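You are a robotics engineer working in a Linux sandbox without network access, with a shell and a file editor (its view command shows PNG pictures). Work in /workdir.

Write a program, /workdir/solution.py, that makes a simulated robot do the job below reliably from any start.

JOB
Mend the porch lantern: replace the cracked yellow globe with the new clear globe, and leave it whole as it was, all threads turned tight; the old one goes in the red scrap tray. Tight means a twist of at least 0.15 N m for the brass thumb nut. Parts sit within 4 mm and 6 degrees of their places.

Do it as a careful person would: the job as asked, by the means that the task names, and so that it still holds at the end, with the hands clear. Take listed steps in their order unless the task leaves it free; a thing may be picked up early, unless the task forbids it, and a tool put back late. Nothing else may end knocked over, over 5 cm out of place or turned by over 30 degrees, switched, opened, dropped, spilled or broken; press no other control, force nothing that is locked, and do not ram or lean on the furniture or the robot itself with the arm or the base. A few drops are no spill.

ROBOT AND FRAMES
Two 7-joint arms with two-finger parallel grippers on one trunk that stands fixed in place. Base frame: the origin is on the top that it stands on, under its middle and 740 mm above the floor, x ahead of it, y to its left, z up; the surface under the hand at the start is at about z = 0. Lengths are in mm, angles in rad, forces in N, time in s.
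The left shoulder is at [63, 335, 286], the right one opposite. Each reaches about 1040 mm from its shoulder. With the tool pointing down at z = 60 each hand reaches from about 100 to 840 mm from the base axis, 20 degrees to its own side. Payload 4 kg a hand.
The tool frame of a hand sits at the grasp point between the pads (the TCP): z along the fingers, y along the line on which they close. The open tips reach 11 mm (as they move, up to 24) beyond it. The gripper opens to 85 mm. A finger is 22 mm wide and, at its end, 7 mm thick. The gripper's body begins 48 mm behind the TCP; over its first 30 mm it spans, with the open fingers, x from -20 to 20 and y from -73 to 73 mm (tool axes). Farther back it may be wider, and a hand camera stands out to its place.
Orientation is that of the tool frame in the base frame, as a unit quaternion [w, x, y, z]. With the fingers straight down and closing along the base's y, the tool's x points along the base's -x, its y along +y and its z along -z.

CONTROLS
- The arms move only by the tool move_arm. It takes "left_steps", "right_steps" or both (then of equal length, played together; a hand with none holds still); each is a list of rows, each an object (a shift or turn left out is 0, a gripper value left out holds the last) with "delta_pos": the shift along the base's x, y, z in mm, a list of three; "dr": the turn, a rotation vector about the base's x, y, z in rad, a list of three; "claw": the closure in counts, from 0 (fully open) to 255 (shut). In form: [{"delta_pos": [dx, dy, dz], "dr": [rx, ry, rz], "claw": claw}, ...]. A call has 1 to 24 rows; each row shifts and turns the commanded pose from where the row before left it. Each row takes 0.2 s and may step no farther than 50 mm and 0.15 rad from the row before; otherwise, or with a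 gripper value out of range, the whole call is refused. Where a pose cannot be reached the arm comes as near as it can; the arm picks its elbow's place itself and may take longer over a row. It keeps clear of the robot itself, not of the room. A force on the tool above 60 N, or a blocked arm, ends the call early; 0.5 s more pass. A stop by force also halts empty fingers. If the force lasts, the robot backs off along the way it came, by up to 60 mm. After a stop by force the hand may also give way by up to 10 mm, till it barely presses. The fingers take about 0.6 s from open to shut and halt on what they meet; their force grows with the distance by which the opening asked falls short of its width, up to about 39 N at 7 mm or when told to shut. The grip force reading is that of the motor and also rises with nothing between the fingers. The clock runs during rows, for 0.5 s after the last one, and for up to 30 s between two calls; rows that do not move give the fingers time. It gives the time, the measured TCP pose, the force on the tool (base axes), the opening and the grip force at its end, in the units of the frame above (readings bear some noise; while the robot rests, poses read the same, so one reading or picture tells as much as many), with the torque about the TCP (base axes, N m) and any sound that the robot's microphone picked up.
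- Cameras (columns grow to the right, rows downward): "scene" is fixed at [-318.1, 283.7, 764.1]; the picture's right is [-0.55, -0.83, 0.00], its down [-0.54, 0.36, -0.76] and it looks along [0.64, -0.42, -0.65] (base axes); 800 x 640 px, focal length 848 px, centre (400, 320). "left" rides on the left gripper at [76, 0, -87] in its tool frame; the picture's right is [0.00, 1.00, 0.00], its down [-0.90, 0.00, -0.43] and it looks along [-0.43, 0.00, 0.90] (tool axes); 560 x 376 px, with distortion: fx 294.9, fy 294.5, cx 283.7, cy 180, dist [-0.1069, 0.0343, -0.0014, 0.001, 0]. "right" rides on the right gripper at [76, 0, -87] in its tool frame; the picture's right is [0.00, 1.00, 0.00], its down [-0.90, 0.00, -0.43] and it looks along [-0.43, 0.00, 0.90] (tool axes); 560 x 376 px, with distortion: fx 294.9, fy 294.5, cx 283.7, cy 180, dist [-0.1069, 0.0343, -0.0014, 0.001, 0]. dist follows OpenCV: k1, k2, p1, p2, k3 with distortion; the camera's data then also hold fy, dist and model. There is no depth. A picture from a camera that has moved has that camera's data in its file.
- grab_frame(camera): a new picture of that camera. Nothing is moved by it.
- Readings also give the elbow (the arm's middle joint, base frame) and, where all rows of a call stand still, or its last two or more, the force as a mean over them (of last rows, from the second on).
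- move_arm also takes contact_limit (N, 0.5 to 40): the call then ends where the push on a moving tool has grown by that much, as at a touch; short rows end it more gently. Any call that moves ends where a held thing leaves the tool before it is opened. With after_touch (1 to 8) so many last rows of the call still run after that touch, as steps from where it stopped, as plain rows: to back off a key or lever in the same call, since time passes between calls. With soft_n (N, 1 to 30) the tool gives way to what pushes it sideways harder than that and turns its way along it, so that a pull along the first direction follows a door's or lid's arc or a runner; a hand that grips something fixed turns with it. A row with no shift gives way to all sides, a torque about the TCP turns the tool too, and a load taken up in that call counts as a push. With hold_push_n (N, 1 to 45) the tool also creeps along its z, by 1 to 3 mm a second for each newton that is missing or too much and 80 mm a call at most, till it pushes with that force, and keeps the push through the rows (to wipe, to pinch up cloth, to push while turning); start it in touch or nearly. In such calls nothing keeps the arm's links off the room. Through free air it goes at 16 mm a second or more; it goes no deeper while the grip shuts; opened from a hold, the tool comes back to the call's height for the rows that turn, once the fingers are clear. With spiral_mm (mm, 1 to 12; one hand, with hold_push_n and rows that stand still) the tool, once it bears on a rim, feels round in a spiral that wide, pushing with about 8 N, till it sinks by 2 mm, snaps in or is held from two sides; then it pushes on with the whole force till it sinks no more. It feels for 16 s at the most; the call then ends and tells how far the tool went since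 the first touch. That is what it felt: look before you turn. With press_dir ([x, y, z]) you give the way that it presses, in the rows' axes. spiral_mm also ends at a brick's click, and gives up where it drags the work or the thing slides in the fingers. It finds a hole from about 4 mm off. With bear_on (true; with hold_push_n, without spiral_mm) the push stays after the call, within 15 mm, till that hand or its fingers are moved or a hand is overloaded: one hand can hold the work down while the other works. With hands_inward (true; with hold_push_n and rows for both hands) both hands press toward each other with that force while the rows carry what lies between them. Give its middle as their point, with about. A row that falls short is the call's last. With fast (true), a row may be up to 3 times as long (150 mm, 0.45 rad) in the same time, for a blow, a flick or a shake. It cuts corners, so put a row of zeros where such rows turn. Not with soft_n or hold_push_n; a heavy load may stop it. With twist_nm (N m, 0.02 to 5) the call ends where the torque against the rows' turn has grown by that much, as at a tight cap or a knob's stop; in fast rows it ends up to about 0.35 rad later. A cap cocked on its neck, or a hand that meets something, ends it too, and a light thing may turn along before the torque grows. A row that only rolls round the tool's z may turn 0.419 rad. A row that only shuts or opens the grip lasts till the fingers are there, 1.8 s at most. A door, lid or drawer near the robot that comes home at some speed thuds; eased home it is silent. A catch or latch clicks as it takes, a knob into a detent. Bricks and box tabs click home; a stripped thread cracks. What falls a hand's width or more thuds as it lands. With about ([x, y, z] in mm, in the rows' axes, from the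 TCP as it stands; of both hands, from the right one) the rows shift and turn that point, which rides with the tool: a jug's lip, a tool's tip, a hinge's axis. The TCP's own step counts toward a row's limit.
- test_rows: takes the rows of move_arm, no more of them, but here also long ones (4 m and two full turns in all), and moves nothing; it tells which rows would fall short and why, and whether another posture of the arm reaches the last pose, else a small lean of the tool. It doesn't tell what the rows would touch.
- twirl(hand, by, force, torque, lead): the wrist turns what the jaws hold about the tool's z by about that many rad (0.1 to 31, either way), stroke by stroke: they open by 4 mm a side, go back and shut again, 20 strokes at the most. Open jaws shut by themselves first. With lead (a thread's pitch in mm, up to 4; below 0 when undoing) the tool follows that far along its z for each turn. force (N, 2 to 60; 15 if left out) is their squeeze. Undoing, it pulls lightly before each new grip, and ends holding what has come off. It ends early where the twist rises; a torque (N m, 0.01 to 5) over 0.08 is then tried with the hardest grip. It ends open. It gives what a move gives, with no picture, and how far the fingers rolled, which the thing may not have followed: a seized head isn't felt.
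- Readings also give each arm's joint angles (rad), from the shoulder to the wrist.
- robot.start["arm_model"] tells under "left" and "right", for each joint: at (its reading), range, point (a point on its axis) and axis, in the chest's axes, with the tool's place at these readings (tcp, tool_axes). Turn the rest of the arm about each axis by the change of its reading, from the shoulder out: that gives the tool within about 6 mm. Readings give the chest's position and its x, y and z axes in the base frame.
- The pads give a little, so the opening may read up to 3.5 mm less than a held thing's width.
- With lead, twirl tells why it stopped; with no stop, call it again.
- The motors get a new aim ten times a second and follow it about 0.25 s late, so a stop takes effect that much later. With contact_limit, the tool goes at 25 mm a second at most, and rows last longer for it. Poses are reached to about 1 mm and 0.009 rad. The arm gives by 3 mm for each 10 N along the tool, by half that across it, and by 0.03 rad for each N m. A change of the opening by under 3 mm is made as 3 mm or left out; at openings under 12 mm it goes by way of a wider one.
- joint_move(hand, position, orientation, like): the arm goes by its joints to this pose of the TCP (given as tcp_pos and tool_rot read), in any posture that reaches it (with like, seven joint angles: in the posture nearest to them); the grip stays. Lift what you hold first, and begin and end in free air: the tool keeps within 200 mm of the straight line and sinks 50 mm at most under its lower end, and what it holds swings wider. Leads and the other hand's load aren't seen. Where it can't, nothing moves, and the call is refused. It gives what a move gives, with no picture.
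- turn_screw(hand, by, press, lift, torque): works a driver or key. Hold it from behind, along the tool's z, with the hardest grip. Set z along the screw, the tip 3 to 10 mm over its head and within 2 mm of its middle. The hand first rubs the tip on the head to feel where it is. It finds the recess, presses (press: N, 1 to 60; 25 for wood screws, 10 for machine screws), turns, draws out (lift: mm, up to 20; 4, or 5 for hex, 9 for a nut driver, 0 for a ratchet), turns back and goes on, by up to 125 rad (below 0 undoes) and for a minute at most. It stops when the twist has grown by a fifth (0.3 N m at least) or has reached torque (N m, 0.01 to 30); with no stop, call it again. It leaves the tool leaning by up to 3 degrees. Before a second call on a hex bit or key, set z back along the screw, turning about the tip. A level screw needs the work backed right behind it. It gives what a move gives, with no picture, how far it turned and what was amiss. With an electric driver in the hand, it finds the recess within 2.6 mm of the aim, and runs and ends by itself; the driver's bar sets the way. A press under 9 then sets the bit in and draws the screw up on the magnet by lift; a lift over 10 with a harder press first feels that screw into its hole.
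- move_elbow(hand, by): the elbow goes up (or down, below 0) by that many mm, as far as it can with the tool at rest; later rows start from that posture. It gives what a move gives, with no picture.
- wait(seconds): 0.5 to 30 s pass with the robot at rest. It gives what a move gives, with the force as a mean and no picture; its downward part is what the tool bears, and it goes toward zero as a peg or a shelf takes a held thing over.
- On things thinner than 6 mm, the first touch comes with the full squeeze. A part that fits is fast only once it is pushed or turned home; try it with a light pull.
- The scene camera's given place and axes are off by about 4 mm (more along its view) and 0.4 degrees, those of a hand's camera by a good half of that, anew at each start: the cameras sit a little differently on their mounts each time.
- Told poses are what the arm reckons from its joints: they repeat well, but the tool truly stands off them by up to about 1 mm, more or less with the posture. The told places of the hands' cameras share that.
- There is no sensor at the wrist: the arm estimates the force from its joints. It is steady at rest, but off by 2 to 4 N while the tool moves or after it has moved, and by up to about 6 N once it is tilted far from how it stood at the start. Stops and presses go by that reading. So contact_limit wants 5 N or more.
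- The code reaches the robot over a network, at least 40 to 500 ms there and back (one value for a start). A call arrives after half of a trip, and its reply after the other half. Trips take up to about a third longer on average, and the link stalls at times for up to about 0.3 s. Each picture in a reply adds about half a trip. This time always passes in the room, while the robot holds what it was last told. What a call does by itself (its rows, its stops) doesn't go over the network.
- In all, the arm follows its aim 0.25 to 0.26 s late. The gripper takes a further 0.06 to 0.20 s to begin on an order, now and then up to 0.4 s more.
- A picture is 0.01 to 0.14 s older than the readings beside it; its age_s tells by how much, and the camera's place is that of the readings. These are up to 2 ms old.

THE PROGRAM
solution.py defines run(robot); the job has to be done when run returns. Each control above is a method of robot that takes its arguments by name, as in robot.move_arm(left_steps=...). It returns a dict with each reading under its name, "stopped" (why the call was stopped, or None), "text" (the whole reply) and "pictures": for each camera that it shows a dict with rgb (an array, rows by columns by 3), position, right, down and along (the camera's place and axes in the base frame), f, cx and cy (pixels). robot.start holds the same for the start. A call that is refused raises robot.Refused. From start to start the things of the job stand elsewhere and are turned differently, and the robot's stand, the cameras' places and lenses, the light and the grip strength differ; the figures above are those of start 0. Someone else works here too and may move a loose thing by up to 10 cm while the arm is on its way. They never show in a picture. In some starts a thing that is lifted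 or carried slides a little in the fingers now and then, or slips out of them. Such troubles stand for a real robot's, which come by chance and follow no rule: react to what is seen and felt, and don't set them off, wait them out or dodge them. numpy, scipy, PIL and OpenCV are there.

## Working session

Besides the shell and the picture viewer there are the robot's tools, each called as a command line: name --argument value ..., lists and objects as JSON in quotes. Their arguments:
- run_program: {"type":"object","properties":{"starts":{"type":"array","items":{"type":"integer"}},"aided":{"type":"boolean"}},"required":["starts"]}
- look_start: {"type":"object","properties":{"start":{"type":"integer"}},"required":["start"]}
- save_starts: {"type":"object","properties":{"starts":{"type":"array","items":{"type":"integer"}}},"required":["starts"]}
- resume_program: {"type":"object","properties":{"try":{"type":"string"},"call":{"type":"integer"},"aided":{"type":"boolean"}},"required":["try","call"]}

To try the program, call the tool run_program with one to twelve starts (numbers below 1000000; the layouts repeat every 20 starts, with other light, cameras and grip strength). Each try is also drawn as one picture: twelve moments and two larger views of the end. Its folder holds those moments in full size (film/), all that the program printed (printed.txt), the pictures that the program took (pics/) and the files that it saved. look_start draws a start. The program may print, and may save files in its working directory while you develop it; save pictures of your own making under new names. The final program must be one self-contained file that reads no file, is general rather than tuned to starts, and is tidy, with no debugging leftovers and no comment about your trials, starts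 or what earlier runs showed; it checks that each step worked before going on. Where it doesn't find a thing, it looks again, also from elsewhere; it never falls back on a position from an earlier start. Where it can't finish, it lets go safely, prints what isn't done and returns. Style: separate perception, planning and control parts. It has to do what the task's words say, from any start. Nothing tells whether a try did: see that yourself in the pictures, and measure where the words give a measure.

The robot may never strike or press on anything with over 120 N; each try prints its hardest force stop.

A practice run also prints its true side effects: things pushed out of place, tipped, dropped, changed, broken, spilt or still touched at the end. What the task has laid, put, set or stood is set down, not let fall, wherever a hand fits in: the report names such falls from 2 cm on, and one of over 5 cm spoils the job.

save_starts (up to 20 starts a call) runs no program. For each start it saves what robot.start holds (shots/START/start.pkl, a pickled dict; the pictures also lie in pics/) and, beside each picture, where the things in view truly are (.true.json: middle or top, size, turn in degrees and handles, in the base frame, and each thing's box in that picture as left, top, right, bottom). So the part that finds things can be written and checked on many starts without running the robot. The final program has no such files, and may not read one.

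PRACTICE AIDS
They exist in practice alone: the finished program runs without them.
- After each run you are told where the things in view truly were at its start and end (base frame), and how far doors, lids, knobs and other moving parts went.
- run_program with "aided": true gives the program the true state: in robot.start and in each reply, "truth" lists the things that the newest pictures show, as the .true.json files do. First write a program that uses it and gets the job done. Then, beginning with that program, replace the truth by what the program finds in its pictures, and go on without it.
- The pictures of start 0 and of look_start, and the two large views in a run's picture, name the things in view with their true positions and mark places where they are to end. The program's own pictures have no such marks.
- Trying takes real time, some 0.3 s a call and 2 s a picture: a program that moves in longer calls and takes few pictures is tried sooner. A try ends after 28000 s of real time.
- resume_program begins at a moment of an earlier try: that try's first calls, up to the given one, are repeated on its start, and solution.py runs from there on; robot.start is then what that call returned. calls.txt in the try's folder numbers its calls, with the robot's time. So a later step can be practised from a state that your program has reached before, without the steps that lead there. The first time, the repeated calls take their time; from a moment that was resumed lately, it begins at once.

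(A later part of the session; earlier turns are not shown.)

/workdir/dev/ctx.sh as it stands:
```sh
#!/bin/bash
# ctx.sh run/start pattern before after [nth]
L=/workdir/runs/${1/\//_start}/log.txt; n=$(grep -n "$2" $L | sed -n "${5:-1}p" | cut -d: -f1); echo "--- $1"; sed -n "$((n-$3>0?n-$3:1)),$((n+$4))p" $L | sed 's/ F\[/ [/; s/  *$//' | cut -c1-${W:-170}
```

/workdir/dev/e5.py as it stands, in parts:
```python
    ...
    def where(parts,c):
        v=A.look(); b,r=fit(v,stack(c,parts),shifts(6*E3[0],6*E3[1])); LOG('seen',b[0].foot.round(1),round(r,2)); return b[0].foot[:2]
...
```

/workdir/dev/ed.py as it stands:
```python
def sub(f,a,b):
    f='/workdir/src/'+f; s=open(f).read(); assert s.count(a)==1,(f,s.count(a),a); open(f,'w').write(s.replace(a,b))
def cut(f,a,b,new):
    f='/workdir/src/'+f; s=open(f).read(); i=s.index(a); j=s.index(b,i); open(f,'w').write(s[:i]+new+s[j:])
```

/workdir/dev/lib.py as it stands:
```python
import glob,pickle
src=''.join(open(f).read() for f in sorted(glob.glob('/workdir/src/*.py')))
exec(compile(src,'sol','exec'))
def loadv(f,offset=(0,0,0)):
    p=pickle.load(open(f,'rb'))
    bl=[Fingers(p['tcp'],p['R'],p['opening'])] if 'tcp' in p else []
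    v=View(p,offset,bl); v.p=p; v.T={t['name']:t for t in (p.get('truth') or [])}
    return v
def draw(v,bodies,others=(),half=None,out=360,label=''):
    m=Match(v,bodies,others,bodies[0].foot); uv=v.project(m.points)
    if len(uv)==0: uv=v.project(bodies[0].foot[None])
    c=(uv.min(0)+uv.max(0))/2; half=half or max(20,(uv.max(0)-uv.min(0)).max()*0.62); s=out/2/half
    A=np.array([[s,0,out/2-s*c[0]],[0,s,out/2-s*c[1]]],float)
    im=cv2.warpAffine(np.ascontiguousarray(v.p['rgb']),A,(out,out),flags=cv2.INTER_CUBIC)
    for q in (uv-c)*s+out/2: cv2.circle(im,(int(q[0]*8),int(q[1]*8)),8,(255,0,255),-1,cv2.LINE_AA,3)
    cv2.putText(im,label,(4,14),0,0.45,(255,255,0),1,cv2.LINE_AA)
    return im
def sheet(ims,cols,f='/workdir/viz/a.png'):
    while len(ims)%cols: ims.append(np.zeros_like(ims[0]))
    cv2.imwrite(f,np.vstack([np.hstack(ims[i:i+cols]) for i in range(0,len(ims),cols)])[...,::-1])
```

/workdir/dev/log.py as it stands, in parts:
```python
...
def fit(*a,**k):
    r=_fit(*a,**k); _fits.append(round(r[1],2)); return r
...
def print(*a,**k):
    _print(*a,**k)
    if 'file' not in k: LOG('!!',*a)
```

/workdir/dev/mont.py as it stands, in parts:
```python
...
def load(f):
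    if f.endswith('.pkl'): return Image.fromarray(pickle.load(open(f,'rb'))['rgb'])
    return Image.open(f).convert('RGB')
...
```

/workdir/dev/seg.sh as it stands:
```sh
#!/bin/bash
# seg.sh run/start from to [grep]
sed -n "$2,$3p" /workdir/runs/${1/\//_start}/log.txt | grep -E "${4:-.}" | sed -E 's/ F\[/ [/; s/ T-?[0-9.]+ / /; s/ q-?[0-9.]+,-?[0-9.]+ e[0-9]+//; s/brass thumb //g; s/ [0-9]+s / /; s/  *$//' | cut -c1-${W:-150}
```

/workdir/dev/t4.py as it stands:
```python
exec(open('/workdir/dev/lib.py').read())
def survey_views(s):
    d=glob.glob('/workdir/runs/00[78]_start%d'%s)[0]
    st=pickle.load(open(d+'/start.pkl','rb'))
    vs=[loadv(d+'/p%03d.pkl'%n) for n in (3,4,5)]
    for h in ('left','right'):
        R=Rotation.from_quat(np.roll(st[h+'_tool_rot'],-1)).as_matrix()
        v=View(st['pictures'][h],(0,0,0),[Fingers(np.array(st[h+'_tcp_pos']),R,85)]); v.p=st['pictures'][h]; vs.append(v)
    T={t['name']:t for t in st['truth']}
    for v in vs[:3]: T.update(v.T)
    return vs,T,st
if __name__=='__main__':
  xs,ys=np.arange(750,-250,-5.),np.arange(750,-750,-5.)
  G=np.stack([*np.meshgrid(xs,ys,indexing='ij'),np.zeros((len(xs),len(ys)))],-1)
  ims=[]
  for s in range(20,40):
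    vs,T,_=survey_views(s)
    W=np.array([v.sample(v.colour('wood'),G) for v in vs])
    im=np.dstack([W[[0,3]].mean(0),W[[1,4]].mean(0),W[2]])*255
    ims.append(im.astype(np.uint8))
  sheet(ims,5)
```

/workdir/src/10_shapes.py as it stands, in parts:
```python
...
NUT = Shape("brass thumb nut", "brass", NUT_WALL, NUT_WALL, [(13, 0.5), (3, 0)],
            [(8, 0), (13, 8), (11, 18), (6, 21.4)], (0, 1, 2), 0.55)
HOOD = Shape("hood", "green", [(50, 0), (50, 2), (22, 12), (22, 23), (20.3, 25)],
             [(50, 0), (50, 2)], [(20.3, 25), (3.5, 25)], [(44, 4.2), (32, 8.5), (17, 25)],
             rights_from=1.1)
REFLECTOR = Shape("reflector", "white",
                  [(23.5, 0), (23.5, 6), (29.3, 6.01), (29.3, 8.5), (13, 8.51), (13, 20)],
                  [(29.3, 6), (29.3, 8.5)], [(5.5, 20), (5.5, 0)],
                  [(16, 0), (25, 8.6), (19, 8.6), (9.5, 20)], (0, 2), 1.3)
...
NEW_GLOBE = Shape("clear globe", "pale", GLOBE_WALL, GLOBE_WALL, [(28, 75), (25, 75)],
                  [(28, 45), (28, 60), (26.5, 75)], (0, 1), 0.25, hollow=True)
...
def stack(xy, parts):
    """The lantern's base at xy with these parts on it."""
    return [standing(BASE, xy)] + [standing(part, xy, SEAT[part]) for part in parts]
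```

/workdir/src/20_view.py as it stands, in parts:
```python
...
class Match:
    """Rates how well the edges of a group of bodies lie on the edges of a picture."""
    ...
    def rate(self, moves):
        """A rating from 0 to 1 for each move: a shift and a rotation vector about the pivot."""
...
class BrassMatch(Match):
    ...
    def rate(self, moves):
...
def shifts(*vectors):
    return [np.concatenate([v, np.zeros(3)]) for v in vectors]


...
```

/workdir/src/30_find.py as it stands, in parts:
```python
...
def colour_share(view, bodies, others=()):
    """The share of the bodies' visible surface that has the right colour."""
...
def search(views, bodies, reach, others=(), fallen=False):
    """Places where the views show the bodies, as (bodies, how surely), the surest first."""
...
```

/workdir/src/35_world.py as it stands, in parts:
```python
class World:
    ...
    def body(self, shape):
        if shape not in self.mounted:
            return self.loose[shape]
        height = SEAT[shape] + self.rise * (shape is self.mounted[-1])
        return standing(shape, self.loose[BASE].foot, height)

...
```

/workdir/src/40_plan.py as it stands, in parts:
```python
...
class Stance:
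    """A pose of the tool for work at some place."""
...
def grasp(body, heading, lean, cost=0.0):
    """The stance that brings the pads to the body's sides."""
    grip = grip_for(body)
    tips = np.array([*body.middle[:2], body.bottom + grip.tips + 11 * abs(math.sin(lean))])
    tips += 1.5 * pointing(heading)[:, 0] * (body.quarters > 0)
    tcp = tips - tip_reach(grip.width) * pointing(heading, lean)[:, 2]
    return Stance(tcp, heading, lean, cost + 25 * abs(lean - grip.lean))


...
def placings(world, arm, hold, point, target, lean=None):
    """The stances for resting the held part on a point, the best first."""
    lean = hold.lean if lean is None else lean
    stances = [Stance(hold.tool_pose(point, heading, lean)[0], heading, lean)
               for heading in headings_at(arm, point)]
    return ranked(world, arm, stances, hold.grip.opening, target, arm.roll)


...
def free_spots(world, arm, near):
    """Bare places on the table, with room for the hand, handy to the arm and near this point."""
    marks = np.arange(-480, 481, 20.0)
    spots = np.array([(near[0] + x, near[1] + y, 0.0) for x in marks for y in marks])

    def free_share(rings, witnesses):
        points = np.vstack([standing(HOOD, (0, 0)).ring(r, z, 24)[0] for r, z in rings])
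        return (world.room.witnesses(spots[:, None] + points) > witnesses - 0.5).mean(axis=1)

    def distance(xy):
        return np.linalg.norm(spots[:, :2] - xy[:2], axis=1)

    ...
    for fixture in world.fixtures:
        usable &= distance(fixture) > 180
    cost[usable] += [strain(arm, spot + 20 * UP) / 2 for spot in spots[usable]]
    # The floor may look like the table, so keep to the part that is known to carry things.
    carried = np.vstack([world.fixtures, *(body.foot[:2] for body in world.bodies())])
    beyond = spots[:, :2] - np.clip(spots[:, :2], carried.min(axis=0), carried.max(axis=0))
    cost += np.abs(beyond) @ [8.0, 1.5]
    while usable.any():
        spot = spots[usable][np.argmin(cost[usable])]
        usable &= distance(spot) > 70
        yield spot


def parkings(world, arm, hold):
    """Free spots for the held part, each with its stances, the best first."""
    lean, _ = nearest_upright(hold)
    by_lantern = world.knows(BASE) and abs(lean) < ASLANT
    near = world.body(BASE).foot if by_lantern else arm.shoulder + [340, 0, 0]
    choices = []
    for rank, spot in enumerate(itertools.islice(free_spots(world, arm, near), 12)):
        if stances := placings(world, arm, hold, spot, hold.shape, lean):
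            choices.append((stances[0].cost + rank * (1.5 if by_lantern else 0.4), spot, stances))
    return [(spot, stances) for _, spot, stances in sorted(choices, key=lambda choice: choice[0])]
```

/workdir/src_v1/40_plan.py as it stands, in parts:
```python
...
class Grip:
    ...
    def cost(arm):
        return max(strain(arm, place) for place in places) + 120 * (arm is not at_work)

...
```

```bash
cd /workdir && W=170 dev/ctx.sh 012/0 "did not close" 14 22;  W=170 dev/ctx.sh 012/12 "did not close" 12 12
```

```text
--- 012/0
  see lantern [292.7,-38.3,0.0] 0.73
  see reflector [292.5,-38.5,141.0] 0.78
== DONE reflector lantern real 1520
#180 362s lm [292.6,-37.0,355.2] h-1.01 [1,-0,-1] T0.20 o46.5/0 q-0.0,-0.0 e688
#181 366s lj [352.7,443.2,354.8] h0.37 [1,-0,-0] T-0.09 o46.5/0 q0.1,0.0 e706
#182 Pl
  see hood [352.4,442.2,0.0] 0.59
  STANCE [352.4,442.2,35.0] h0.37 l0.00 c0.0
#184 369s lm [351.7,442.2,99.6] h0.37 [1,1,-0] T-0.03 o64.5/0 q0.1,0.1 e679
#185 Pl hood[340,451,13]/-30/0
  see hood [346.9,446.4,0.0] 0.64
#186 370s lm [346.6,446.7,57.3] h0.37 [-0,0,-0] T0.04 o64.5/0 q0.1,0.2 e659
#187 372s lm [346.9,446.3,35.0] h0.37 [2,0,0] T0.11 o64.5/0 q0.1,0.2 e645 co=6.0
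#188 373s lm [346.9,446.4,35.1] h0.37 [2,0,0] T0.12 o0.0/29 q0.1,0.2 e644
!! Trying again: the fingers did not close on the hood.
#189 375s lm [346.9,446.4,35.1] h0.37 [2,0,0] T0.12 o64.5/0 q0.1,0.2 e645
#190 376s lm [346.1,446.6,75.2] h0.36 [0,-1,-2] T-0.08 o64.5/0 q0.1,0.1 e669
#192 378s lm [345.7,446.3,355.6] h0.37 [0,-0,-2] T-0.06 o64.5/0 q0.2,0.0 e707
#193 Pl hood[288,484,13]/-31/0
  see hood [323.3,464.3,0.0] 0.18
  search hood [('[288.0,484.0]', 0, 0.58)]
#194 382s lj [287.8,483.4,354.8] h0.34 [1,-1,-0] T-0.04 o64.5/0 q0.0,0.3 e705
#195 Pl
  see hood [287.6,483.8,0.0] 0.60
  STANCE [287.6,483.8,35.0] h0.34 l0.00 c0.2
#197 385s lm [286.9,483.5,99.6] h0.34 [1,-1,-1] T-0.18 o64.5/0 q0.0,0.3 e686
#198 Pl
  see hood [287.4,484.0,0.0] 0.64
#199 386s lm [286.6,483.9,57.0] h0.34 [0,1,-1] T-0.12 o64.5/0 q0.0,0.3 e666
#200 387s lm [286.6,484.0,34.8] h0.34 [-0,0,0] T-0.03 o64.5/0 q0.0,0.3 e652 co=6.0
#201 388s lm [288.4,484.2,34.9] h0.34 [0,0,-0] T-0.01 o64.5/0 q0.0,0.3 e651
#202 389s lm [287.3,483.3,34.7] h0.34 [0,-0,-0] T-0.06 o64.5/0 q0.0,0.3 e651
#203 391s lm [287.2,483.7,34.8] h0.34 [0,-1,-1] T0.10 o43.2/39 q0.0,0.3 e652
  HOLD [0.3,-0.0,34.8] lean 0.00
#204 392s lm [287.2,483.8,65.3] h0.34 [0,1,-2] T-0.01 o43.2/39 q0.0,0.3 e671
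#206 394s lm [287.0,483.3,355.4] h0.34 [1,0,-2] T-0.07 o43.2/39 q0.0,0.3 e704
#207 399s lj [292.2,-38.1,354.6] h-2.51 [1,1,-1] T0.01 o42.9/36 q0.0,1.5 e688
--- 012/12
== DONE reflector lantern real 1536
#179 380s rm [328.4,-167.6,355.3] h-0.71 [-0,-1,-2] T-0.03 o46.4/0 q-0.5,-1.3 e707
#180 384s rj [349.3,-367.5,354.8] h-0.13 [0,-2,-1] T0.01 o46.4/0 q-0.1,0.0 e705
#181 Pr
  see hood [350.1,-367.8,0.0] 0.59
  STANCE [350.1,-367.8,35.0] h-0.13 l0.00 c0.0
#183 387s rm [349.4,-367.7,100.0] h-0.13 [0,-2,-1] T0.03 o64.4/0 q-0.1,-0.1 e683
#184 Pr
  see hood [350.2,-367.9,0.0] 0.64
#185 389s rm [349.9,-367.6,57.3] h-0.13 [-0,-0,-0] T-0.15 o64.4/0 q-0.1,-0.1 e661
#186 390s rm [349.8,-367.5,35.0] h-0.13 [0,-1,-0] T0.06 o64.4/0 q-0.1,-0.1 e647 co=6.0
#187 392s rm [349.6,-367.4,34.9] h-0.13 [0,-1,-0] T0.06 o0.0/35 q-0.1,-0.1 e647
!! Trying again: the fingers did not close on the hood.
#188 393s rm [349.6,-367.4,34.9] h-0.13 [0,-1,-0] T0.06 o64.4/0 q-0.1,-0.1 e647
#189 395s rm [350.0,-367.8,75.2] h-0.13 [1,-1,-0] T0.01 o64.4/0 q-0.1,-0.1 e672
#191 397s rm [349.6,-367.8,355.9] h-0.13 [-0,-1,-1] T-0.02 o64.4/0 q-0.1,0.0 e705
#192 Pr hood[393,-429,13]/-123/0
  see hood [374.0,-387.3,0.0] 0.15
  search hood [('[393.0,-430.0]', 0, 0.63)]
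#193 400s rj [393.1,-430.5,354.9] h-0.29 [0,-1,-1] T0.01 o64.4/0 q-0.0,0.0 e704
#194 Pr
  see hood [392.9,-429.7,0.0] 0.61
  STANCE [392.9,-429.7,35.0] h-0.29 l0.00 c0.0
#196 403s rm [392.5,-429.1,99.5] h-0.29 [0,-1,-2] T-0.05 o64.4/0 q-0.0,-0.0 e669
#197 Pr
```

```bash
cd /workdir && cat > /tmp/e.py <<'EOF'
exec(open('/workdir/dev/ed.py').read())
sub('40_plan.py','''    return Stance(tcp, heading, lean, cost + 25 * abs(lean - grip.lean))
''','''    return Stance(tcp, heading, lean, cost + (25 if body.quarters else 60) * abs(lean - grip.lean))
''')
sub('40_plan.py','''    for rank, spot in enumerate(itertools.islice(free_spots(world, arm, near), 12)):
''','''    for rank, spot in enumerate(itertools.islice(free_spots(world, arm, near), 30)):
''')
sub('40_plan.py','(1.5 if by_lantern else 0.4)','(1.5 if by_lantern else 0.3)')
EOF
python3 /tmp/e.py; python3 dev/t22.py
```

```text
21 l [439.  95.] Q1 grasp l-0.50 c36 clear 10 | spot 0 [380. -30.] l1.07 c4.9 clear 37 9.883415204778226
21 l [383. 433.] Q2 grasp l-0.50 c3 clear 110 | spot 0 [380. -30.] l1.07 c4.5 clear 39 38.65879479490147
21 l [192. 412.] Q2 grasp l-0.50 c2 clear 210 | spot 0 [380. -30.] l1.07 c3.5 clear 39 38.667243889280286
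21 l [399. 443.] Q2 grasp l-0.50 c4 clear 100 | spot 0 [380. -30.] l1.07 c4.5 clear 39 38.66183791503796
25 r [ 441. -341.] Q1 grasp l-0.25 c9 clear 41 | spot 0 [ 540. -270.] l1.20 c2.8 clear 4 3.578056330190539
25 r [ 441. -318.] Q1 grasp l-0.25 c11 clear 23 | spot 0 [ 400. -510.] l1.20 c3.7 clear 130 23.010687817037468
25 l [371. 261.] Q1 grasp l-0.25 c12 clear 40 | spot 0 [280. 510.] l1.20 c2.3 clear 169 39.53474924565391
26 NONE [451.  44.]
27 r [442. -44.] Q2 grasp l-0.50 c15 clear 39 | spot 0 [120. 150.] l1.07 c1.5 clear 142 38.72603796153578
28 l [ 440. -154.] Q2 grasp l-0.50 c5 clear 34 | spot 0 [ 140. -150.] l1.07 c2.6 clear 278 33.64992033624369
29 r [ 342. -211.] Q2 grasp l-0.50 c7 clear 13 | spot 0 [ 260. -530.] l1.07 c3.3 clear 113 12.84400737121092
29 r [ 296. -108.] Q1 grasp l0.00 c15 clear 69 | spot 0 [ 320. -210.] l1.20 c1.4 clear 29 29.260523815784808
29 r [238. 259.] Q1 grasp l-0.25 c11 clear 142 | spot 0 [ 320. -210.] l1.20 c0.8 clear 30 30.025230422877137
30 r [425.   6.] Q2 grasp l-0.25 c35 clear 28 | spot 0 [ 320. -210.] l1.20 c2.7 clear 63 28.289787561407078
31 r [399. -25.] Q1 grasp l-0.25 c17 clear 19 | spot 0 [ 280. -530.] l1.20 c3.4 clear 62 19.384808648893966
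34 r [329. 260.] Q1 grasp l-0.50 c2 clear 19 | spot 0 [ 380. -490.] l1.07 c3.6 clear 60 18.814318291175294
34 l [343. 418.] Q2 grasp l-0.50 c6 clear 118 | spot 0 [340.  10.] l1.07 c6.7 clear 27 26.74980066968755
34 l [ 193. -101.] Q2 grasp l-0.50 c4 clear 93 | spot 0 [340.  10.] l1.07 c7.4 clear 27 26.758561260053487
34 l [ 184. -169.] Q1 grasp l-0.50 c6 clear 109 | spot 0 [340.  10.] l1.07 c7.0 clear 25 24.631726226061605
36 l [ 329. -208.] Q1 grasp l0.00 c26 clear 12 | spot 0 [340. 390.] l1.20 c9.0 clear 18 11.903363598516124
36 l [ 357. -203.] Q1 grasp l-0.50 c25 clear 0 | spot 0 [620. 330.] l1.07 c4.1 clear 74 0.0
38 r [398. -91.] Q1 grasp l-0.50 c27 clear 27 | spot 0 [ 320. -450.] l1.07 c3.2 clear 84 27.029105070577472
39 l [336.  35.] Q2 grasp l-0.50 c10 clear 26 | spot 0 [320. 450.] l1.07 c3.7 clear 132 26.22623688272823
95
```

```bash
cd /workdir && dev/seg.sh 012/44 1 999 | awk '/nut has slid/{c=NR} {a[NR]=$0} END{for(i=c-14;i<c+75;i++) print a[i]}' | grep -v "^  STANCE" | cut -c1-130
```

```text
#218 rm [288.2,-491.5,91.9] h2.13 [0,-1,1] o45.6/0
#219 Pr
  see nut [289.0,-492.6,-0.5] 0.74
#220 rm [288.5,-492.3,53.1] h2.13 [1,1,2] o45.6/0
#221 rm [288.7,-492.4,27.7] h2.13 [0,-1,-1] o45.6/0 co=6.0
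#222 rm [288.7,-492.5,27.6] h2.13 [0,-1,-1] o25.6/37
  HOLD [-0.2,0.0,28.1] lean -0.00
#223 rm [288.9,-492.2,57.9] h2.13 [1,2,0] o25.6/37
#225 rm [288.6,-492.4,355.6] h2.13 [2,-0,1] o25.6/36
#226 rj [289.2,-109.9,355.2] h-2.82 [2,1,1] o25.6/37
#228 rm [289.0,-110.6,227.0] h-2.82 [0,1,-1] o25.6/37
#229 Pr nut[290,-111,217]/-176/0
  FOLLOW True [-0.2,0.0,28.1] tilt -0 [0.77, 0.62]
!! Trying again: the nut has slid in the fingers.
#231 rm [288.8,-110.5,355.5] h-2.82 [1,1,0] o25.6/36
#232 rj [349.1,-290.4,354.5] h2.88 [1,1,1] o25.6/37
#234 Pr nut[350,-291,344]/151/0
  FOLLOW True [-0.2,0.0,28.1] tilt -0 [0.62, 0.65]
#235 rm [348.6,-290.2,52.3] h2.89 [0,1,1] o25.6/37
#236 rm [348.3,-290.1,23.6] h2.89 [1,1,0] o25.6/37 co=6.0 r4 TOUCH
#237 rm [349.4,-289.8,23.4] h2.89 [0,-0,-0] o46.4/0
#238 rm [349.4,-290.4,35.7] h2.89 [1,-0,1] o46.4/0
#239 rm [349.3,-290.3,93.7] h2.88 [1,2,1] o46.4/0
#240 Pr nut[350,-290,11]/151/0
  see nut [348.7,-289.9,-0.5] 0.75
#242 rm [348.7,-289.9,354.0] h2.89 [0,1,0] o46.4/0
#243 Pr
  see nut [349.5,-289.6,-0.5] 0.80
#245 rm [349.4,-289.4,93.1] h2.88 [1,1,2] o46.4/0
#246 Pr
  see nut [348.9,-290.1,-0.5] 0.73
#247 rm [348.6,-289.9,52.4] h2.88 [1,0,-0] o46.4/0
#248 rm [349.4,-290.3,27.4] h2.89 [1,0,-0] o46.4/0 co=6.0
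#249 rm [349.4,-290.3,27.5] h2.89 [1,0,-0] o0.0/30
!! Trying again: the fingers did not close on the nut.
#250 rm [349.4,-290.3,27.4] h2.89 [1,0,-0] o46.4/0
#251 rm [349.3,-290.6,68.0] h2.89 [0,2,0] o46.4/0
#253 rm [348.8,-290.4,354.6] h2.89 [1,-0,1] o46.4/0
#254 Pr nut[312,-374,11]/148/0
  see nut [334.2,-286.5,-0.5] 0.00
  search nut [('[311.0,-374.0]', 0, 0.79)]
#255 rj [311.1,-373.2,354.9] h-0.17 [0,1,0] o46.4/0
#256 Pr
  see nut [311.2,-372.3,-0.5] 0.78
#257 rj [316.1,-375.4,355.7] h2.59 t14 [0,2,-1] o46.4/0
#259 rm [315.8,-375.0,94.3] h2.58 t14 [-0,2,-1] o46.4/0
#260 Pr
  see nut [311.1,-374.0,-0.5] 0.74
#261 rm [315.7,-377.2,52.1] h2.58 t14 [2,2,2] o46.4/0
#262 rm [316.0,-376.8,30.1] h2.58 t14 [2,2,1] o46.4/0 co=6.0
#263 rm [316.0,-376.9,30.3] h2.58 t14 [1,2,1] o25.9/37
  HOLD [-2.1,0.0,31.3] lean 0.25
#264 rm [316.0,-376.8,57.9] h2.58 t14 [1,1,0] o25.9/37
#266 rm [315.7,-376.6,356.2] h2.58 t14 [0,1,1] o25.9/37
#267 rj [355.1,-291.9,354.8] h2.88 t14 [2,-0,-1] o25.9/37
#269 Pr nut[350,-292,335]/165/0
  FOLLOW False [-2.1,0.0,31.3] tilt 14 [0.43, 0.59]
#270 rm [354.4,-291.8,54.8] h2.88 t14 [1,2,-1] o25.9/37
#271 rm [355.4,-291.7,30.4] h2.88 t14 [1,1,0] o25.9/37 co=6.0 r4 TOUCH
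#272 rm [355.4,-291.7,30.3] h2.88 t14 [1,1,0] o46.1/0
#273 rm [354.9,-291.4,42.5] h2.88 t14 [-0,0,-1] o46.1/0
#274 rm [354.7,-292.1,95.8] h2.88 t14 [1,2,0] o46.1/0
#275 Pr nut[351,-291,11]/165/0
  see nut [349.2,-290.8,-0.5] 0.74
#277 rm [354.4,-292.0,354.9] h2.88 t14 [2,1,-0] o46.1/0
#278 rj [349.8,-290.8,355.0] h2.88 [1,1,1] o46.1/0
#279 Pr
  see nut [350.3,-290.5,-0.5] 0.80
#281 rm [350.5,-289.9,92.5] h2.88 [-2,3,0] o46.1/0
#282 Pr
  see nut [348.3,-290.9,-0.5] 0.75
#283 rm [348.6,-290.6,52.3] h2.88 [1,0,1] o46.1/0
#284 rm [348.1,-290.8,27.8] h2.88 [0,1,1] o46.1/0 co=6.0
#285 rm [348.6,-290.6,27.7] h2.88 [2,1,0] o25.9/37
  HOLD [0.2,0.0,28.2] lean 0.00
#286 rm [348.3,-290.4,58.1] h2.88 [0,-0,0] o25.9/37
#288 rm [348.2,-290.5,355.1] h2.88 [2,0,0] o25.9/37
#289 rj [289.0,-110.0,355.8] h-2.82 [2,-1,0] o25.9/37
#291 rm [289.3,-111.2,227.3] h-2.82 [2,1,3] o25.9/37
#292 Pr nut[292,-111,211]/-162/0
  FOLLOW False [0.2,0.0,28.2] tilt 0 [0.38, 0.52]
  see lantern [288.9,-110.7,0.0] 0.63
```

```bash
cd /workdir && cat > /tmp/e.py <<'EOF'
exec(open('/workdir/dev/ed.py').read())
sub('40_plan.py','''    """Bare places on the table, with room for the hand, handy to the arm and near this point."""
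''','''    """Bare places on the table, each with a cost that is low near this point and handy to the arm."""
''')
sub('40_plan.py','''        spot = spots[usable][np.argmin(cost[usable])]
        usable &= distance(spot) > 70
        yield spot
''','''        best = np.argmin(np.where(usable, cost, math.inf))
        usable &= distance(spots[best]) > 70
        yield spots[best], cost[best] / 80
''')
cut('40_plan.py','''    for rank, spot in enumerate(''','''    return [(spot, stances) for''','''    for spot, cost in itertools.islice(free_spots(world, arm, near), 30):
        if stances := placings(world, arm, hold, spot, hold.shape, lean):
            choices.append((cost + stances[0].cost, spot, stances))
''')
EOF
python3 /tmp/e.py; python3 dev/t22.py | cut -d'|' -f2 | sort | uniq -c | sort -k1,1nr | head -30; python3 dev/t8.py
```

```text
      1  spot 0 [ 140. -150.] l1.07 c2.6 clear 278 33.64992033624369
      1  spot 0 [ 260. -150.] l1.07 c20.7 clear 67 67.19016822557835
      1  spot 0 [ 260. -530.] l1.07 c3.3 clear 113 12.84400737121092
      1  spot 0 [ 280. -150.] l1.07 c10.1 clear 22 18.814318291175294
      1  spot 0 [ 320. -210.] l1.07 c11.0 clear 7 7.0337139522778
      1  spot 0 [ 320. -210.] l1.20 c0.8 clear 30 30.025230422877137
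      1  spot 0 [ 320. -210.] l1.20 c1.4 clear 29 29.260523815784808
      1  spot 0 [ 320. -210.] l1.20 c2.7 clear 63 28.289787561407078
      1  spot 0 [ 320. -450.] l1.07 c3.2 clear 84 27.029105070577472
      1  spot 0 [ 340. -230.] l1.20 c7.2 clear 63 19.384808648893966
      1  spot 0 [ 400. -510.] l1.20 c3.7 clear 130 23.010687817037468
      1  spot 0 [120. 150.] l1.07 c1.5 clear 142 38.72603796153578
      1  spot 0 [320. 450.] l1.07 c3.7 clear 132 26.22623688272823
      1  spot 0 [320. 450.] l1.07 c7.1 clear 31 31.286283737225475
      1  spot 0 [320. 450.] l1.07 c7.4 clear 31 31.272542913204305
      1  spot 0 [320. 450.] l1.20 c5.7 clear 182 39.53474924565391
      1  spot 0 [340.  10.] l1.07 c6.7 clear 27 26.74980066968755
      1  spot 0 [340.  10.] l1.07 c7.0 clear 25 24.631726226061605
      1  spot 0 [340. 390.] l1.20 c9.0 clear 18 11.903363598516124
      1  spot 0 [380. -30.] l1.07 c3.5 clear 39 38.667243889280286
      1  spot 0 [380. -30.] l1.07 c4.5 clear 39 38.65879479490147
      1  spot 0 [380. -30.] l1.07 c4.5 clear 39 38.66183791503796
      1  spot 0 [380. -30.] l1.07 c4.9 clear 37 9.883415204778226
      1  spot 0 [460. 390.] l1.07 c18.6 clear -3 -3.3073878085474604
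      1  spot 0 [460. 390.] l1.07 c18.8 clear -4 -3.658055682364271
      1  spot 0 [460. 390.] l1.07 c19.2 clear -4 -3.658055682364271
      1  spot 0 [460. 390.] l1.07 c19.5 clear -3 -3.3054797947553993
      1 26 NONE [451.  44.]
      1 95
20  l3>0 l2>0 l1>0 l1>1 l0>1 l0>1 l0>2 l0>3 16.8s
21  l2>0 l3>0 l3>0 l1>4 l1>1 r0>3 l0>3 l0>2 15.6s
22  l1>0 l1>0 l1>0 l0>2 l0>0 l0>1 r0>1 l0>1 16.1s
23  l0>0 l1>0 l1>0 l1>18 r1>0 r0>0 l0>1 l0>0 18.9s
24  r2>0 r2>0 r1>0 r1>1 l6>1 l0>1 r0>2 r0>2 18.0s
25  r2>1 r2>0 r1>0 r1>0 r1>1 r0>1 r0>2 r1>2 16.9s
26  l4>0 l2>0 l2>0 r2>2 r0>2 l0>2 r0>3 l0>4 14.7s
27  r4>0 r7>0 r7>0 r6>2 l1>6 r0>7 r0>7 r0>4 16.3s
28  r5>0 r5>0 r3>0 r3>2 r1>3 r0>3 r0>5 r0>5 16.3s
29  l4>1 l5>0 l4>0 l5>4 l1>5 l0>4 l0>5 l1>4 14.5s
30  l2>0 l1>0 l1>1 l0>2 l2>1 r1>1 l0>1 l0>2 12.1s
31  l1>0 l1>1 l1>0 r1>1 l1>1 l0>1 l1>1 l0>1 14.2s
32  r1>0 r3>0 r3>0 r3>1 r1>2 r0>3 r0>3 r0>1 16.1s
33  l0>0 l2>0 l2>1 r1>4 r5>0 l0>2 l0>2 l0>0 13.7s
34  r7>0 r8>0 r8>1 r7>3 r5>8 r1>8 r0>8 r0>7 12.2s
35  l3>0 l2>1 l2>0 l2>6 l0>2 l0>2 r1>4 l0>3 14.7s
36  l6>0 l5>0 l3>7 l4>4 l3>3 l5>3 l1>5 l0>6 9.3s
37  r7>0 r7>0 r7>0 r5>17 l11>5 r0>7 r0>7 r0>7 15.3s
38  l2>0 l2>0 l1>0 r1>0 r1>1 r0>2 l0>1 l0>2 10.7s
39  r6>0 r6>3 r4>0 r6>2 r5>6 l0>7 r3>7 r0>6 12.4s
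```

View /workdir/viz/a.png

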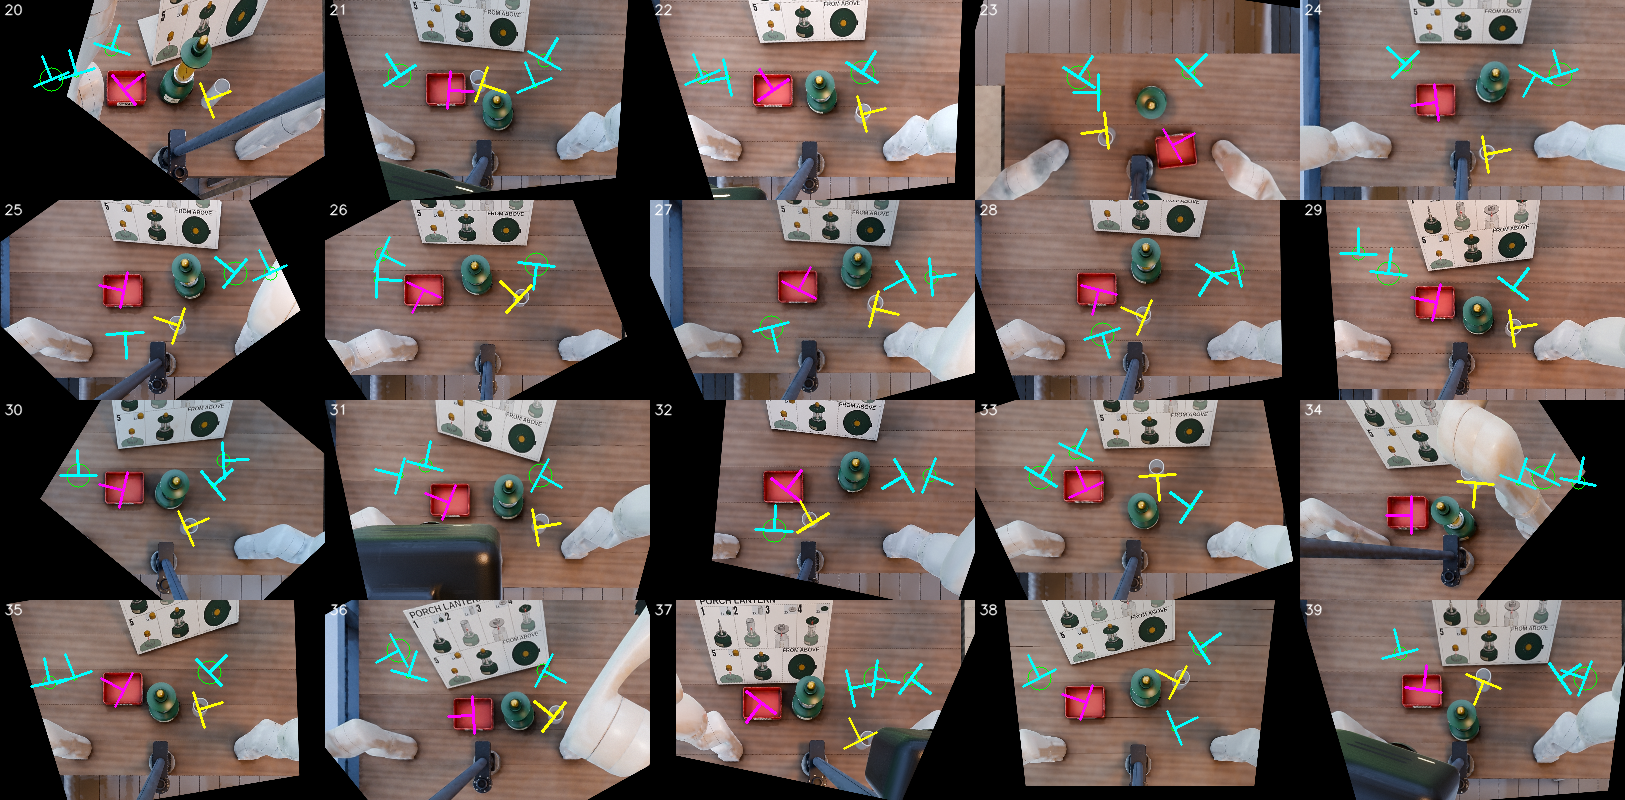

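```bash
cd /workdir && for s in 0 1 6 8 12 15 17 19 40 44 47 54; do echo "$s: $(grep -c leant runs/012_start$s/log.txt) leant; spiral $(grep -c 'sp=' runs/012_start$s/log.txt); $(grep -E 'heard' runs/012_start$s/log.txt | sed 's/.*heard/heard/' | cut -c1-30 | tr '\n' ' ') $(grep -E 'see (reflector|clear globe|hood|brass thumb nut) .*,(141|72|148|173)\.0\]' runs/012_start$s/log.txt | awk '{print $NF}' | tr '\n' ' ') TW $(grep TWIST runs/012_start$s/log.txt | grep -o ' T-\?[0-9.]* ' | tr -d '\n')"; done; dev/seg.sh 012/47 1 999 | grep -E -A9 -B3 "left the tool;" | grep -v STANCE | cut -c1-140
```

```text
0: 0 leant; spiral 1;  0.78 0.78 0.67 0.70  TW  T-0.13  T-0.06 
1: 0 leant; spiral 1;  0.79 0.82 0.70 0.59  TW  T-0.27  T-0.18 
6: 0 leant; spiral 1;  0.81 0.82 0.70 0.57  TW  T-0.05  T-0.16 
8: 0 leant; spiral 2;  0.74 0.87 0.67 0.55  TW  T-0.12  T-0.09 
12: 0 leant; spiral 0;  0.77 0.76 0.61 0.49  TW  T-0.25  T0.00 
15: 3 leant; spiral 2;  0.78 0.82 0.61 0.56  TW  T0.04  T0.09  T-0.11  T-0.16 
17: 0 leant; spiral 0;  0.77 0.78 0.60 0.55  TW  T0.15  T0.06  T0.03  T-0.10 
19: 0 leant; spiral 1; heard: thud  0.79 0.84 0.71 0.64  TW  T-0.15  T-0.13 
40: 0 leant; spiral 0;  0.80 0.81 0.66 0.66  TW  T-0.05  T0.13 
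44: 0 leant; spiral 0;  0.78 0.81 0.65 0.51  TW  T-0.01  T-0.07 
47: 0 leant; spiral 0; heard: thud; r11 the held thin  0.79 0.84 0.69 0.55  TW  T0.02  T-0.30  T-0.04 
54: 0 leant; spiral 2;  0.82 0.86 0.62 0.51  TW  T0.03  T-0.07  T-0.09 
#112 rm [339.5,-171.7,142.1] h2.76 [0,-0,1] o55.2/17
  HOLD [-0.3,0.0,70.1] lean -0.00
#113 rm [339.9,-171.6,270.3] h2.76 [-0,-1,-2] o51.6/0  heard: thud; r11 the held thing left the tool
!! Trying again: the right hand was stopped (stopped in row 11 (right hand): the held thing left the tool; the commanded pose is now the mea
#114 rm [339.8,-171.6,270.2] h2.76 [-0,-1,-2] o75.6/0
#115 rm [340.4,-171.8,285.3] h2.76 [-1,-1,-2] o75.6/0
#117 rm [339.7,-171.7,355.2] h2.76 [-1,-1,-1] o75.6/0
#118 rj [339.9,-171.8,354.7] h0.51 [-1,-1,-1] o75.6/0
#119 rm [339.2,-172.1,264.9] h0.51 [-2,-4,1] o75.6/0
#120 Pr old[342,-173,110]/-77/0
  ONROD cracked globe True 0.0 0.83
#122 rm [340.1,-171.9,355.8] h0.51 [-1,-1,-1] o75.6/0
#123 rj [339.7,-172.0,355.0] h2.77 [-1,-1,-0] o75.6/0
--
#195 rm [339.0,-472.6,32.8] h-0.47 [0,-1,2] o25.2/27
  HOLD [0.0,0.0,32.8] lean -0.00
#196 rm [338.5,-472.3,63.5] h-0.47 [-0,-0,-2] o0.0/22  r3 the held thing left the tool
!! Trying again: the right hand was stopped (stopped in row 3 (right hand): the held thing left the tool; the commanded pose is now the meas
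#197 rm [338.5,-472.2,63.3] h-0.47 [-0,-0,-2] o46.8/0
#198 rm [338.3,-472.3,103.7] h-0.47 [-0,-0,-0] o46.8/0
#200 rm [337.7,-472.7,355.0] h-0.47 [0,-2,-2] o46.8/0
#201 rj [279.7,-469.8,476.5] h-1.25 [2,-1,0] o46.8/0
#202 Ps refl[340,-475,10]/-163/0
#203 Pl
#204 Pr
  search reflector [('[344.0,-477.0]', 0, 0.89), ('[84.0,302.0]', 0, 0.44), ('[692.0,289.0]', 0, 0.35)]
#205 rj [344.1,-476.8,354.9] h-0.48 [-1,-1,1] o46.8/0
```

```bash
cd /workdir; for s in 15 17 47 54; do echo "--- $s"; grep -E "tw=|nut\[" runs/012_start$s/log.txt | tail -14 | sed -E 's/ q-?[0-9.]+,-?[0-9.]+ e[0-9]+//; s/ [0-9]+s / /; s/ho=12.0 //; s/stops so far: 1;?//; s/base.*nut/nut/' | cut -c1-120; done
```

```text
--- 15
#306 Pl nut[220,-4,211]/113/1
#313 lm [219.4,-5.5,202.5] h2.46 F[-2,1,11] T0.04 o25.6/35 tw=0.3 
#316 lm [219.4,-5.3,202.0] h0.95 F[-2,-0,0] T0.04 o25.6/36 tw=0.3  r3 TWIST
#319 lm [219.6,-5.4,205.1] h0.35 F[-4,4,12] T-0.13 o25.6/36 tw=0.3 
#322 lm [219.7,-5.7,201.2] h2.46 F[-4,2,12] T-0.15 o25.6/35 tw=0.3 
#325 lm [219.6,-5.6,200.8] h2.46 F[-2,4,13] T-0.13 o25.6/36 tw=0.3 
#328 lm [219.4,-5.2,201.6] h2.46 F[-3,3,13] T-0.07 o26.0/36 tw=0.3 
#331 lm [219.6,-5.3,198.3] h2.46 F[-2,4,13] T-0.05 o25.6/35 tw=0.3 
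#334 lm [219.7,-5.5,197.7] h2.46 F[-2,2,14] T-0.03 o25.2/36 tw=0.3 
#337 lm [220.0,-5.9,199.0] h0.10 F[0,-1,-1] T0.09 o25.6/37 tw=0.3  r5 TWIST
#340 lm [220.2,-6.2,200.1] h-0.50 F[-4,3,13] T0.09 o25.6/36 tw=0.3 
#343 lm [219.7,-6.2,198.0] h-1.15 F[-0,-0,-1] T-0.11 o25.6/36 tw=0.3  r8 TWIST
#346 lm [220.0,-7.2,197.0] h-1.47 F[-1,1,-1] T-0.16 o25.6/36 tw=0.3  r9 TWIST
#349 Pl new[220,-5,110]/-67/0 hood[220,-6,160]/-38/0 nut[220,-6,184]/103/0
--- 17
#234 Pr nut[236,29,211]/144/1
#238 rm [233.7,28.8,206.3] h3.10 F[2,0,2] T0.15 o25.6/34 tw=0.3 r3 TWIST
#241 rm [234.2,29.4,205.4] h2.50 F[0,-1,11] T0.05 o25.6/34 tw=0.3 
#244 rm [235.1,28.5,203.4] h-1.58 F[4,-2,12] T0.25 o25.9/34 tw=0.3 
#247 rm [234.8,27.8,202.5] h-1.58 F[3,-3,12] T0.20 o25.6/34 tw=0.3 
#250 rm [234.9,28.6,200.4] h-1.58 F[4,-5,14] T0.25 o25.3/34 tw=0.3 
#253 rm [234.8,28.3,199.6] h-1.58 F[2,-4,13] T-0.09 o25.6/34 tw=0.3 
#256 rm [234.1,29.8,201.9] h2.63 F[1,2,-0] T0.06 o25.6/34 tw=0.3 r4 TWIST
#259 rm [234.5,30.2,201.4] h2.03 F[1,0,12] T0.09 o25.6/34 tw=0.3 
#262 rm [234.9,28.0,199.5] h-1.58 F[2,-2,12] T0.05 o25.9/34 tw=0.3 
#265 rm [234.9,27.8,198.7] h-1.58 F[2,-1,11] T0.09 o25.6/34 tw=0.3 
#268 rm [234.8,29.1,197.1] h-0.18 F[1,2,-1] T0.03 o25.6/34 tw=0.3 r11 TWIST
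#271 rm [234.6,28.9,200.3] h-0.19 F[3,-0,0] T-0.10 o25.6/33 tw=0.3 r2 TWIST
#274 Pr new[235,30,110]/170/0 hood[234,29,160]/-117/0 nut[234,29,184]/128/0
--- 47
#52 Pr nut[342,-374,342]/106/0
#58 Pr nut[342,-374,11]/106/0
#270 Pr nut[342,-173,212]/141/0
#274 rm [340.5,-173.8,204.2] h-2.19 F[-2,-8,13] T-0.15 o25.6/27 tw=0.3 
#277 rm [340.4,-173.4,200.8] h-2.19 F[-2,-7,11] T0.07 o25.6/27 tw=0.3 
#280 rm [340.8,-173.0,199.6] h-2.19 F[0,-7,12] T0.09 o25.6/27 tw=0.3 
#283 rm [340.2,-173.3,198.1] h-2.19 F[-2,-8,12] T-0.14 o25.2/27 tw=0.3 
#286 rm [342.3,-171.9,200.1] h0.29 F[-2,-1,0] T0.02 o25.6/27 tw=0.3 r9 TWIST
#289 rm [341.1,-172.1,202.2] h-0.31 F[-3,-4,10] T-0.07 o25.6/26 tw=0.3 
#292 rm [340.6,-173.2,198.6] h-2.19 F[-2,-6,10] T-0.09 o25.6/27 tw=0.3 
#295 rm [341.0,-172.7,198.1] h-2.19 F[-1,-5,10] T-0.05 o25.2/27 tw=0.3 
#298 rm [340.9,-171.7,196.8] h0.52 F[-2,-3,-1] T-0.30 o25.6/26 tw=0.3 r8 TWIST
#301 rm [341.8,-171.4,199.6] h0.43 F[0,-3,-0] T-0.04 o25.6/27 tw=0.3 r3 TWIST
#304 Pr nut[340,-173,184]/134/0 refl[340,-172,151]/51/0
--- 54
#52 Pr nut[322,-221,340]/102/0
#58 Pr nut[321,-221,11]/103/0
#226 Pr nut[141,1,211]/153/0
#231 rm [141.0,0.8,203.9] h-1.37 F[5,1,11] T-0.10 o25.6/32 tw=0.3 
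#234 rm [141.3,-0.2,202.1] h-1.37 F[3,-1,9] T-0.15 o25.6/32 tw=0.3 
#237 rm [141.4,-0.6,201.4] h-1.37 F[2,-0,10] T-0.16 o25.6/32 tw=0.3 
#240 rm [141.2,-0.5,200.8] h-1.37 F[5,-2,12] T0.01 o25.6/31 tw=0.3 
#243 rm [141.0,0.8,197.9] h-1.37 F[4,-3,13] T0.04 o25.6/32 tw=0.3 
#246 rm [141.1,-0.3,197.4] h-1.37 F[3,-1,12] T-0.07 o25.2/31 tw=0.3 
#249 rm [139.5,2.7,199.1] h2.42 F[0,1,-0] T0.03 o25.6/32 tw=0.3 r5 TWIST
#252 rm [140.2,2.0,200.8] h1.83 F[1,-1,13] T-0.07 o25.6/32 tw=0.3 
#255 rm [141.2,1.1,196.6] h-0.56 F[-1,2,1] T-0.07 o25.6/32 tw=0.3 r13 TWIST
#258 rm [140.6,1.1,197.0] h-0.58 F[1,2,3] T-0.09 o25.6/32 tw=0.3 r11 TWIST
#261 Pr nut[140,1,184]/133/0
```

```bash
cd /workdir && cat > dev/t24.py <<'EOF'
import sys,re; exec(open('/workdir/dev/lib.py').read())
ims=[]
for d in sorted(glob.glob('/workdir/runs/012_*')):
    L=open(d+'/log.txt').read().split('\n'); i=[k for k,l in enumerate(L) if 'see brass' in l and ',173.0]' in l][-1]
    n=int(re.match(r'#(\d+)',L[i-2])[1]); xy=eval(re.search(r'\[.*\]',L[i-1])[0]); f=d+'/p%03d.pkl'%n
    p=pickle.load(open(f,'rb')); v=loadv(f,p['offset']); B=stack(xy,[NEW_GLOBE,REFLECTOR,HOOD,NUT])
    s,r=fit(v,[B[-1]],shifts([2.5,0,0],[0,2.5,0]),B[:-1]); c=colour_share(v,s,B[:-1])
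    e=[Match(v,s,B[:-1],s[0].foot,h).rate(np.zeros((1,6)))[0] for h in (False,True)]
    print(d[14:],round(r,2),round(c,2),np.round(e,2),(s[0].foot-B[-1].foot).round(1))
    ims.append(draw(v,s,B[:-1],half=60,out=240,label=d[18:]))
sheet(ims,6)
EOF
python3 dev/t24.py
```

```text
012_start0 0.71 0.98 [0.61 0.71] [0.6 0.3 0. ]
012_start1 0.6 0.96 [0.67 0.53] [0.4 0.9 0. ]
012_start12 0.59 0.68 [0.48 0.55] [ 3.2 -0.9  0. ]
012_start15 0.63 0.8 [0.5  0.56] [-0.4  2.9  0. ]
012_start17 0.6 0.85 [0.52 0.57] [-0.8 -0.6  0. ]
012_start19 0.67 0.93 [0.72 0.63] [0.6 0.1 0. ]
012_start40 0.68 0.94 [0.67 0.66] [ 0. -0.  0.]
012_start44 0.59 0.76 [0.48 0.55] [-0.8  2.2  0. ]
012_start47 0.57 0.91 [0.66 0.49] [1.1 0.2 0. ]
012_start54 0.54 0.87 [0.63 0.5 ] [0.4 0.1 0. ]
012_start6 0.59 0.94 [0.63 0.54] [0.3 0.1 0. ]
012_start8 0.62 0.78 [0.53 0.55] [0.8 0.2 0. ]
```

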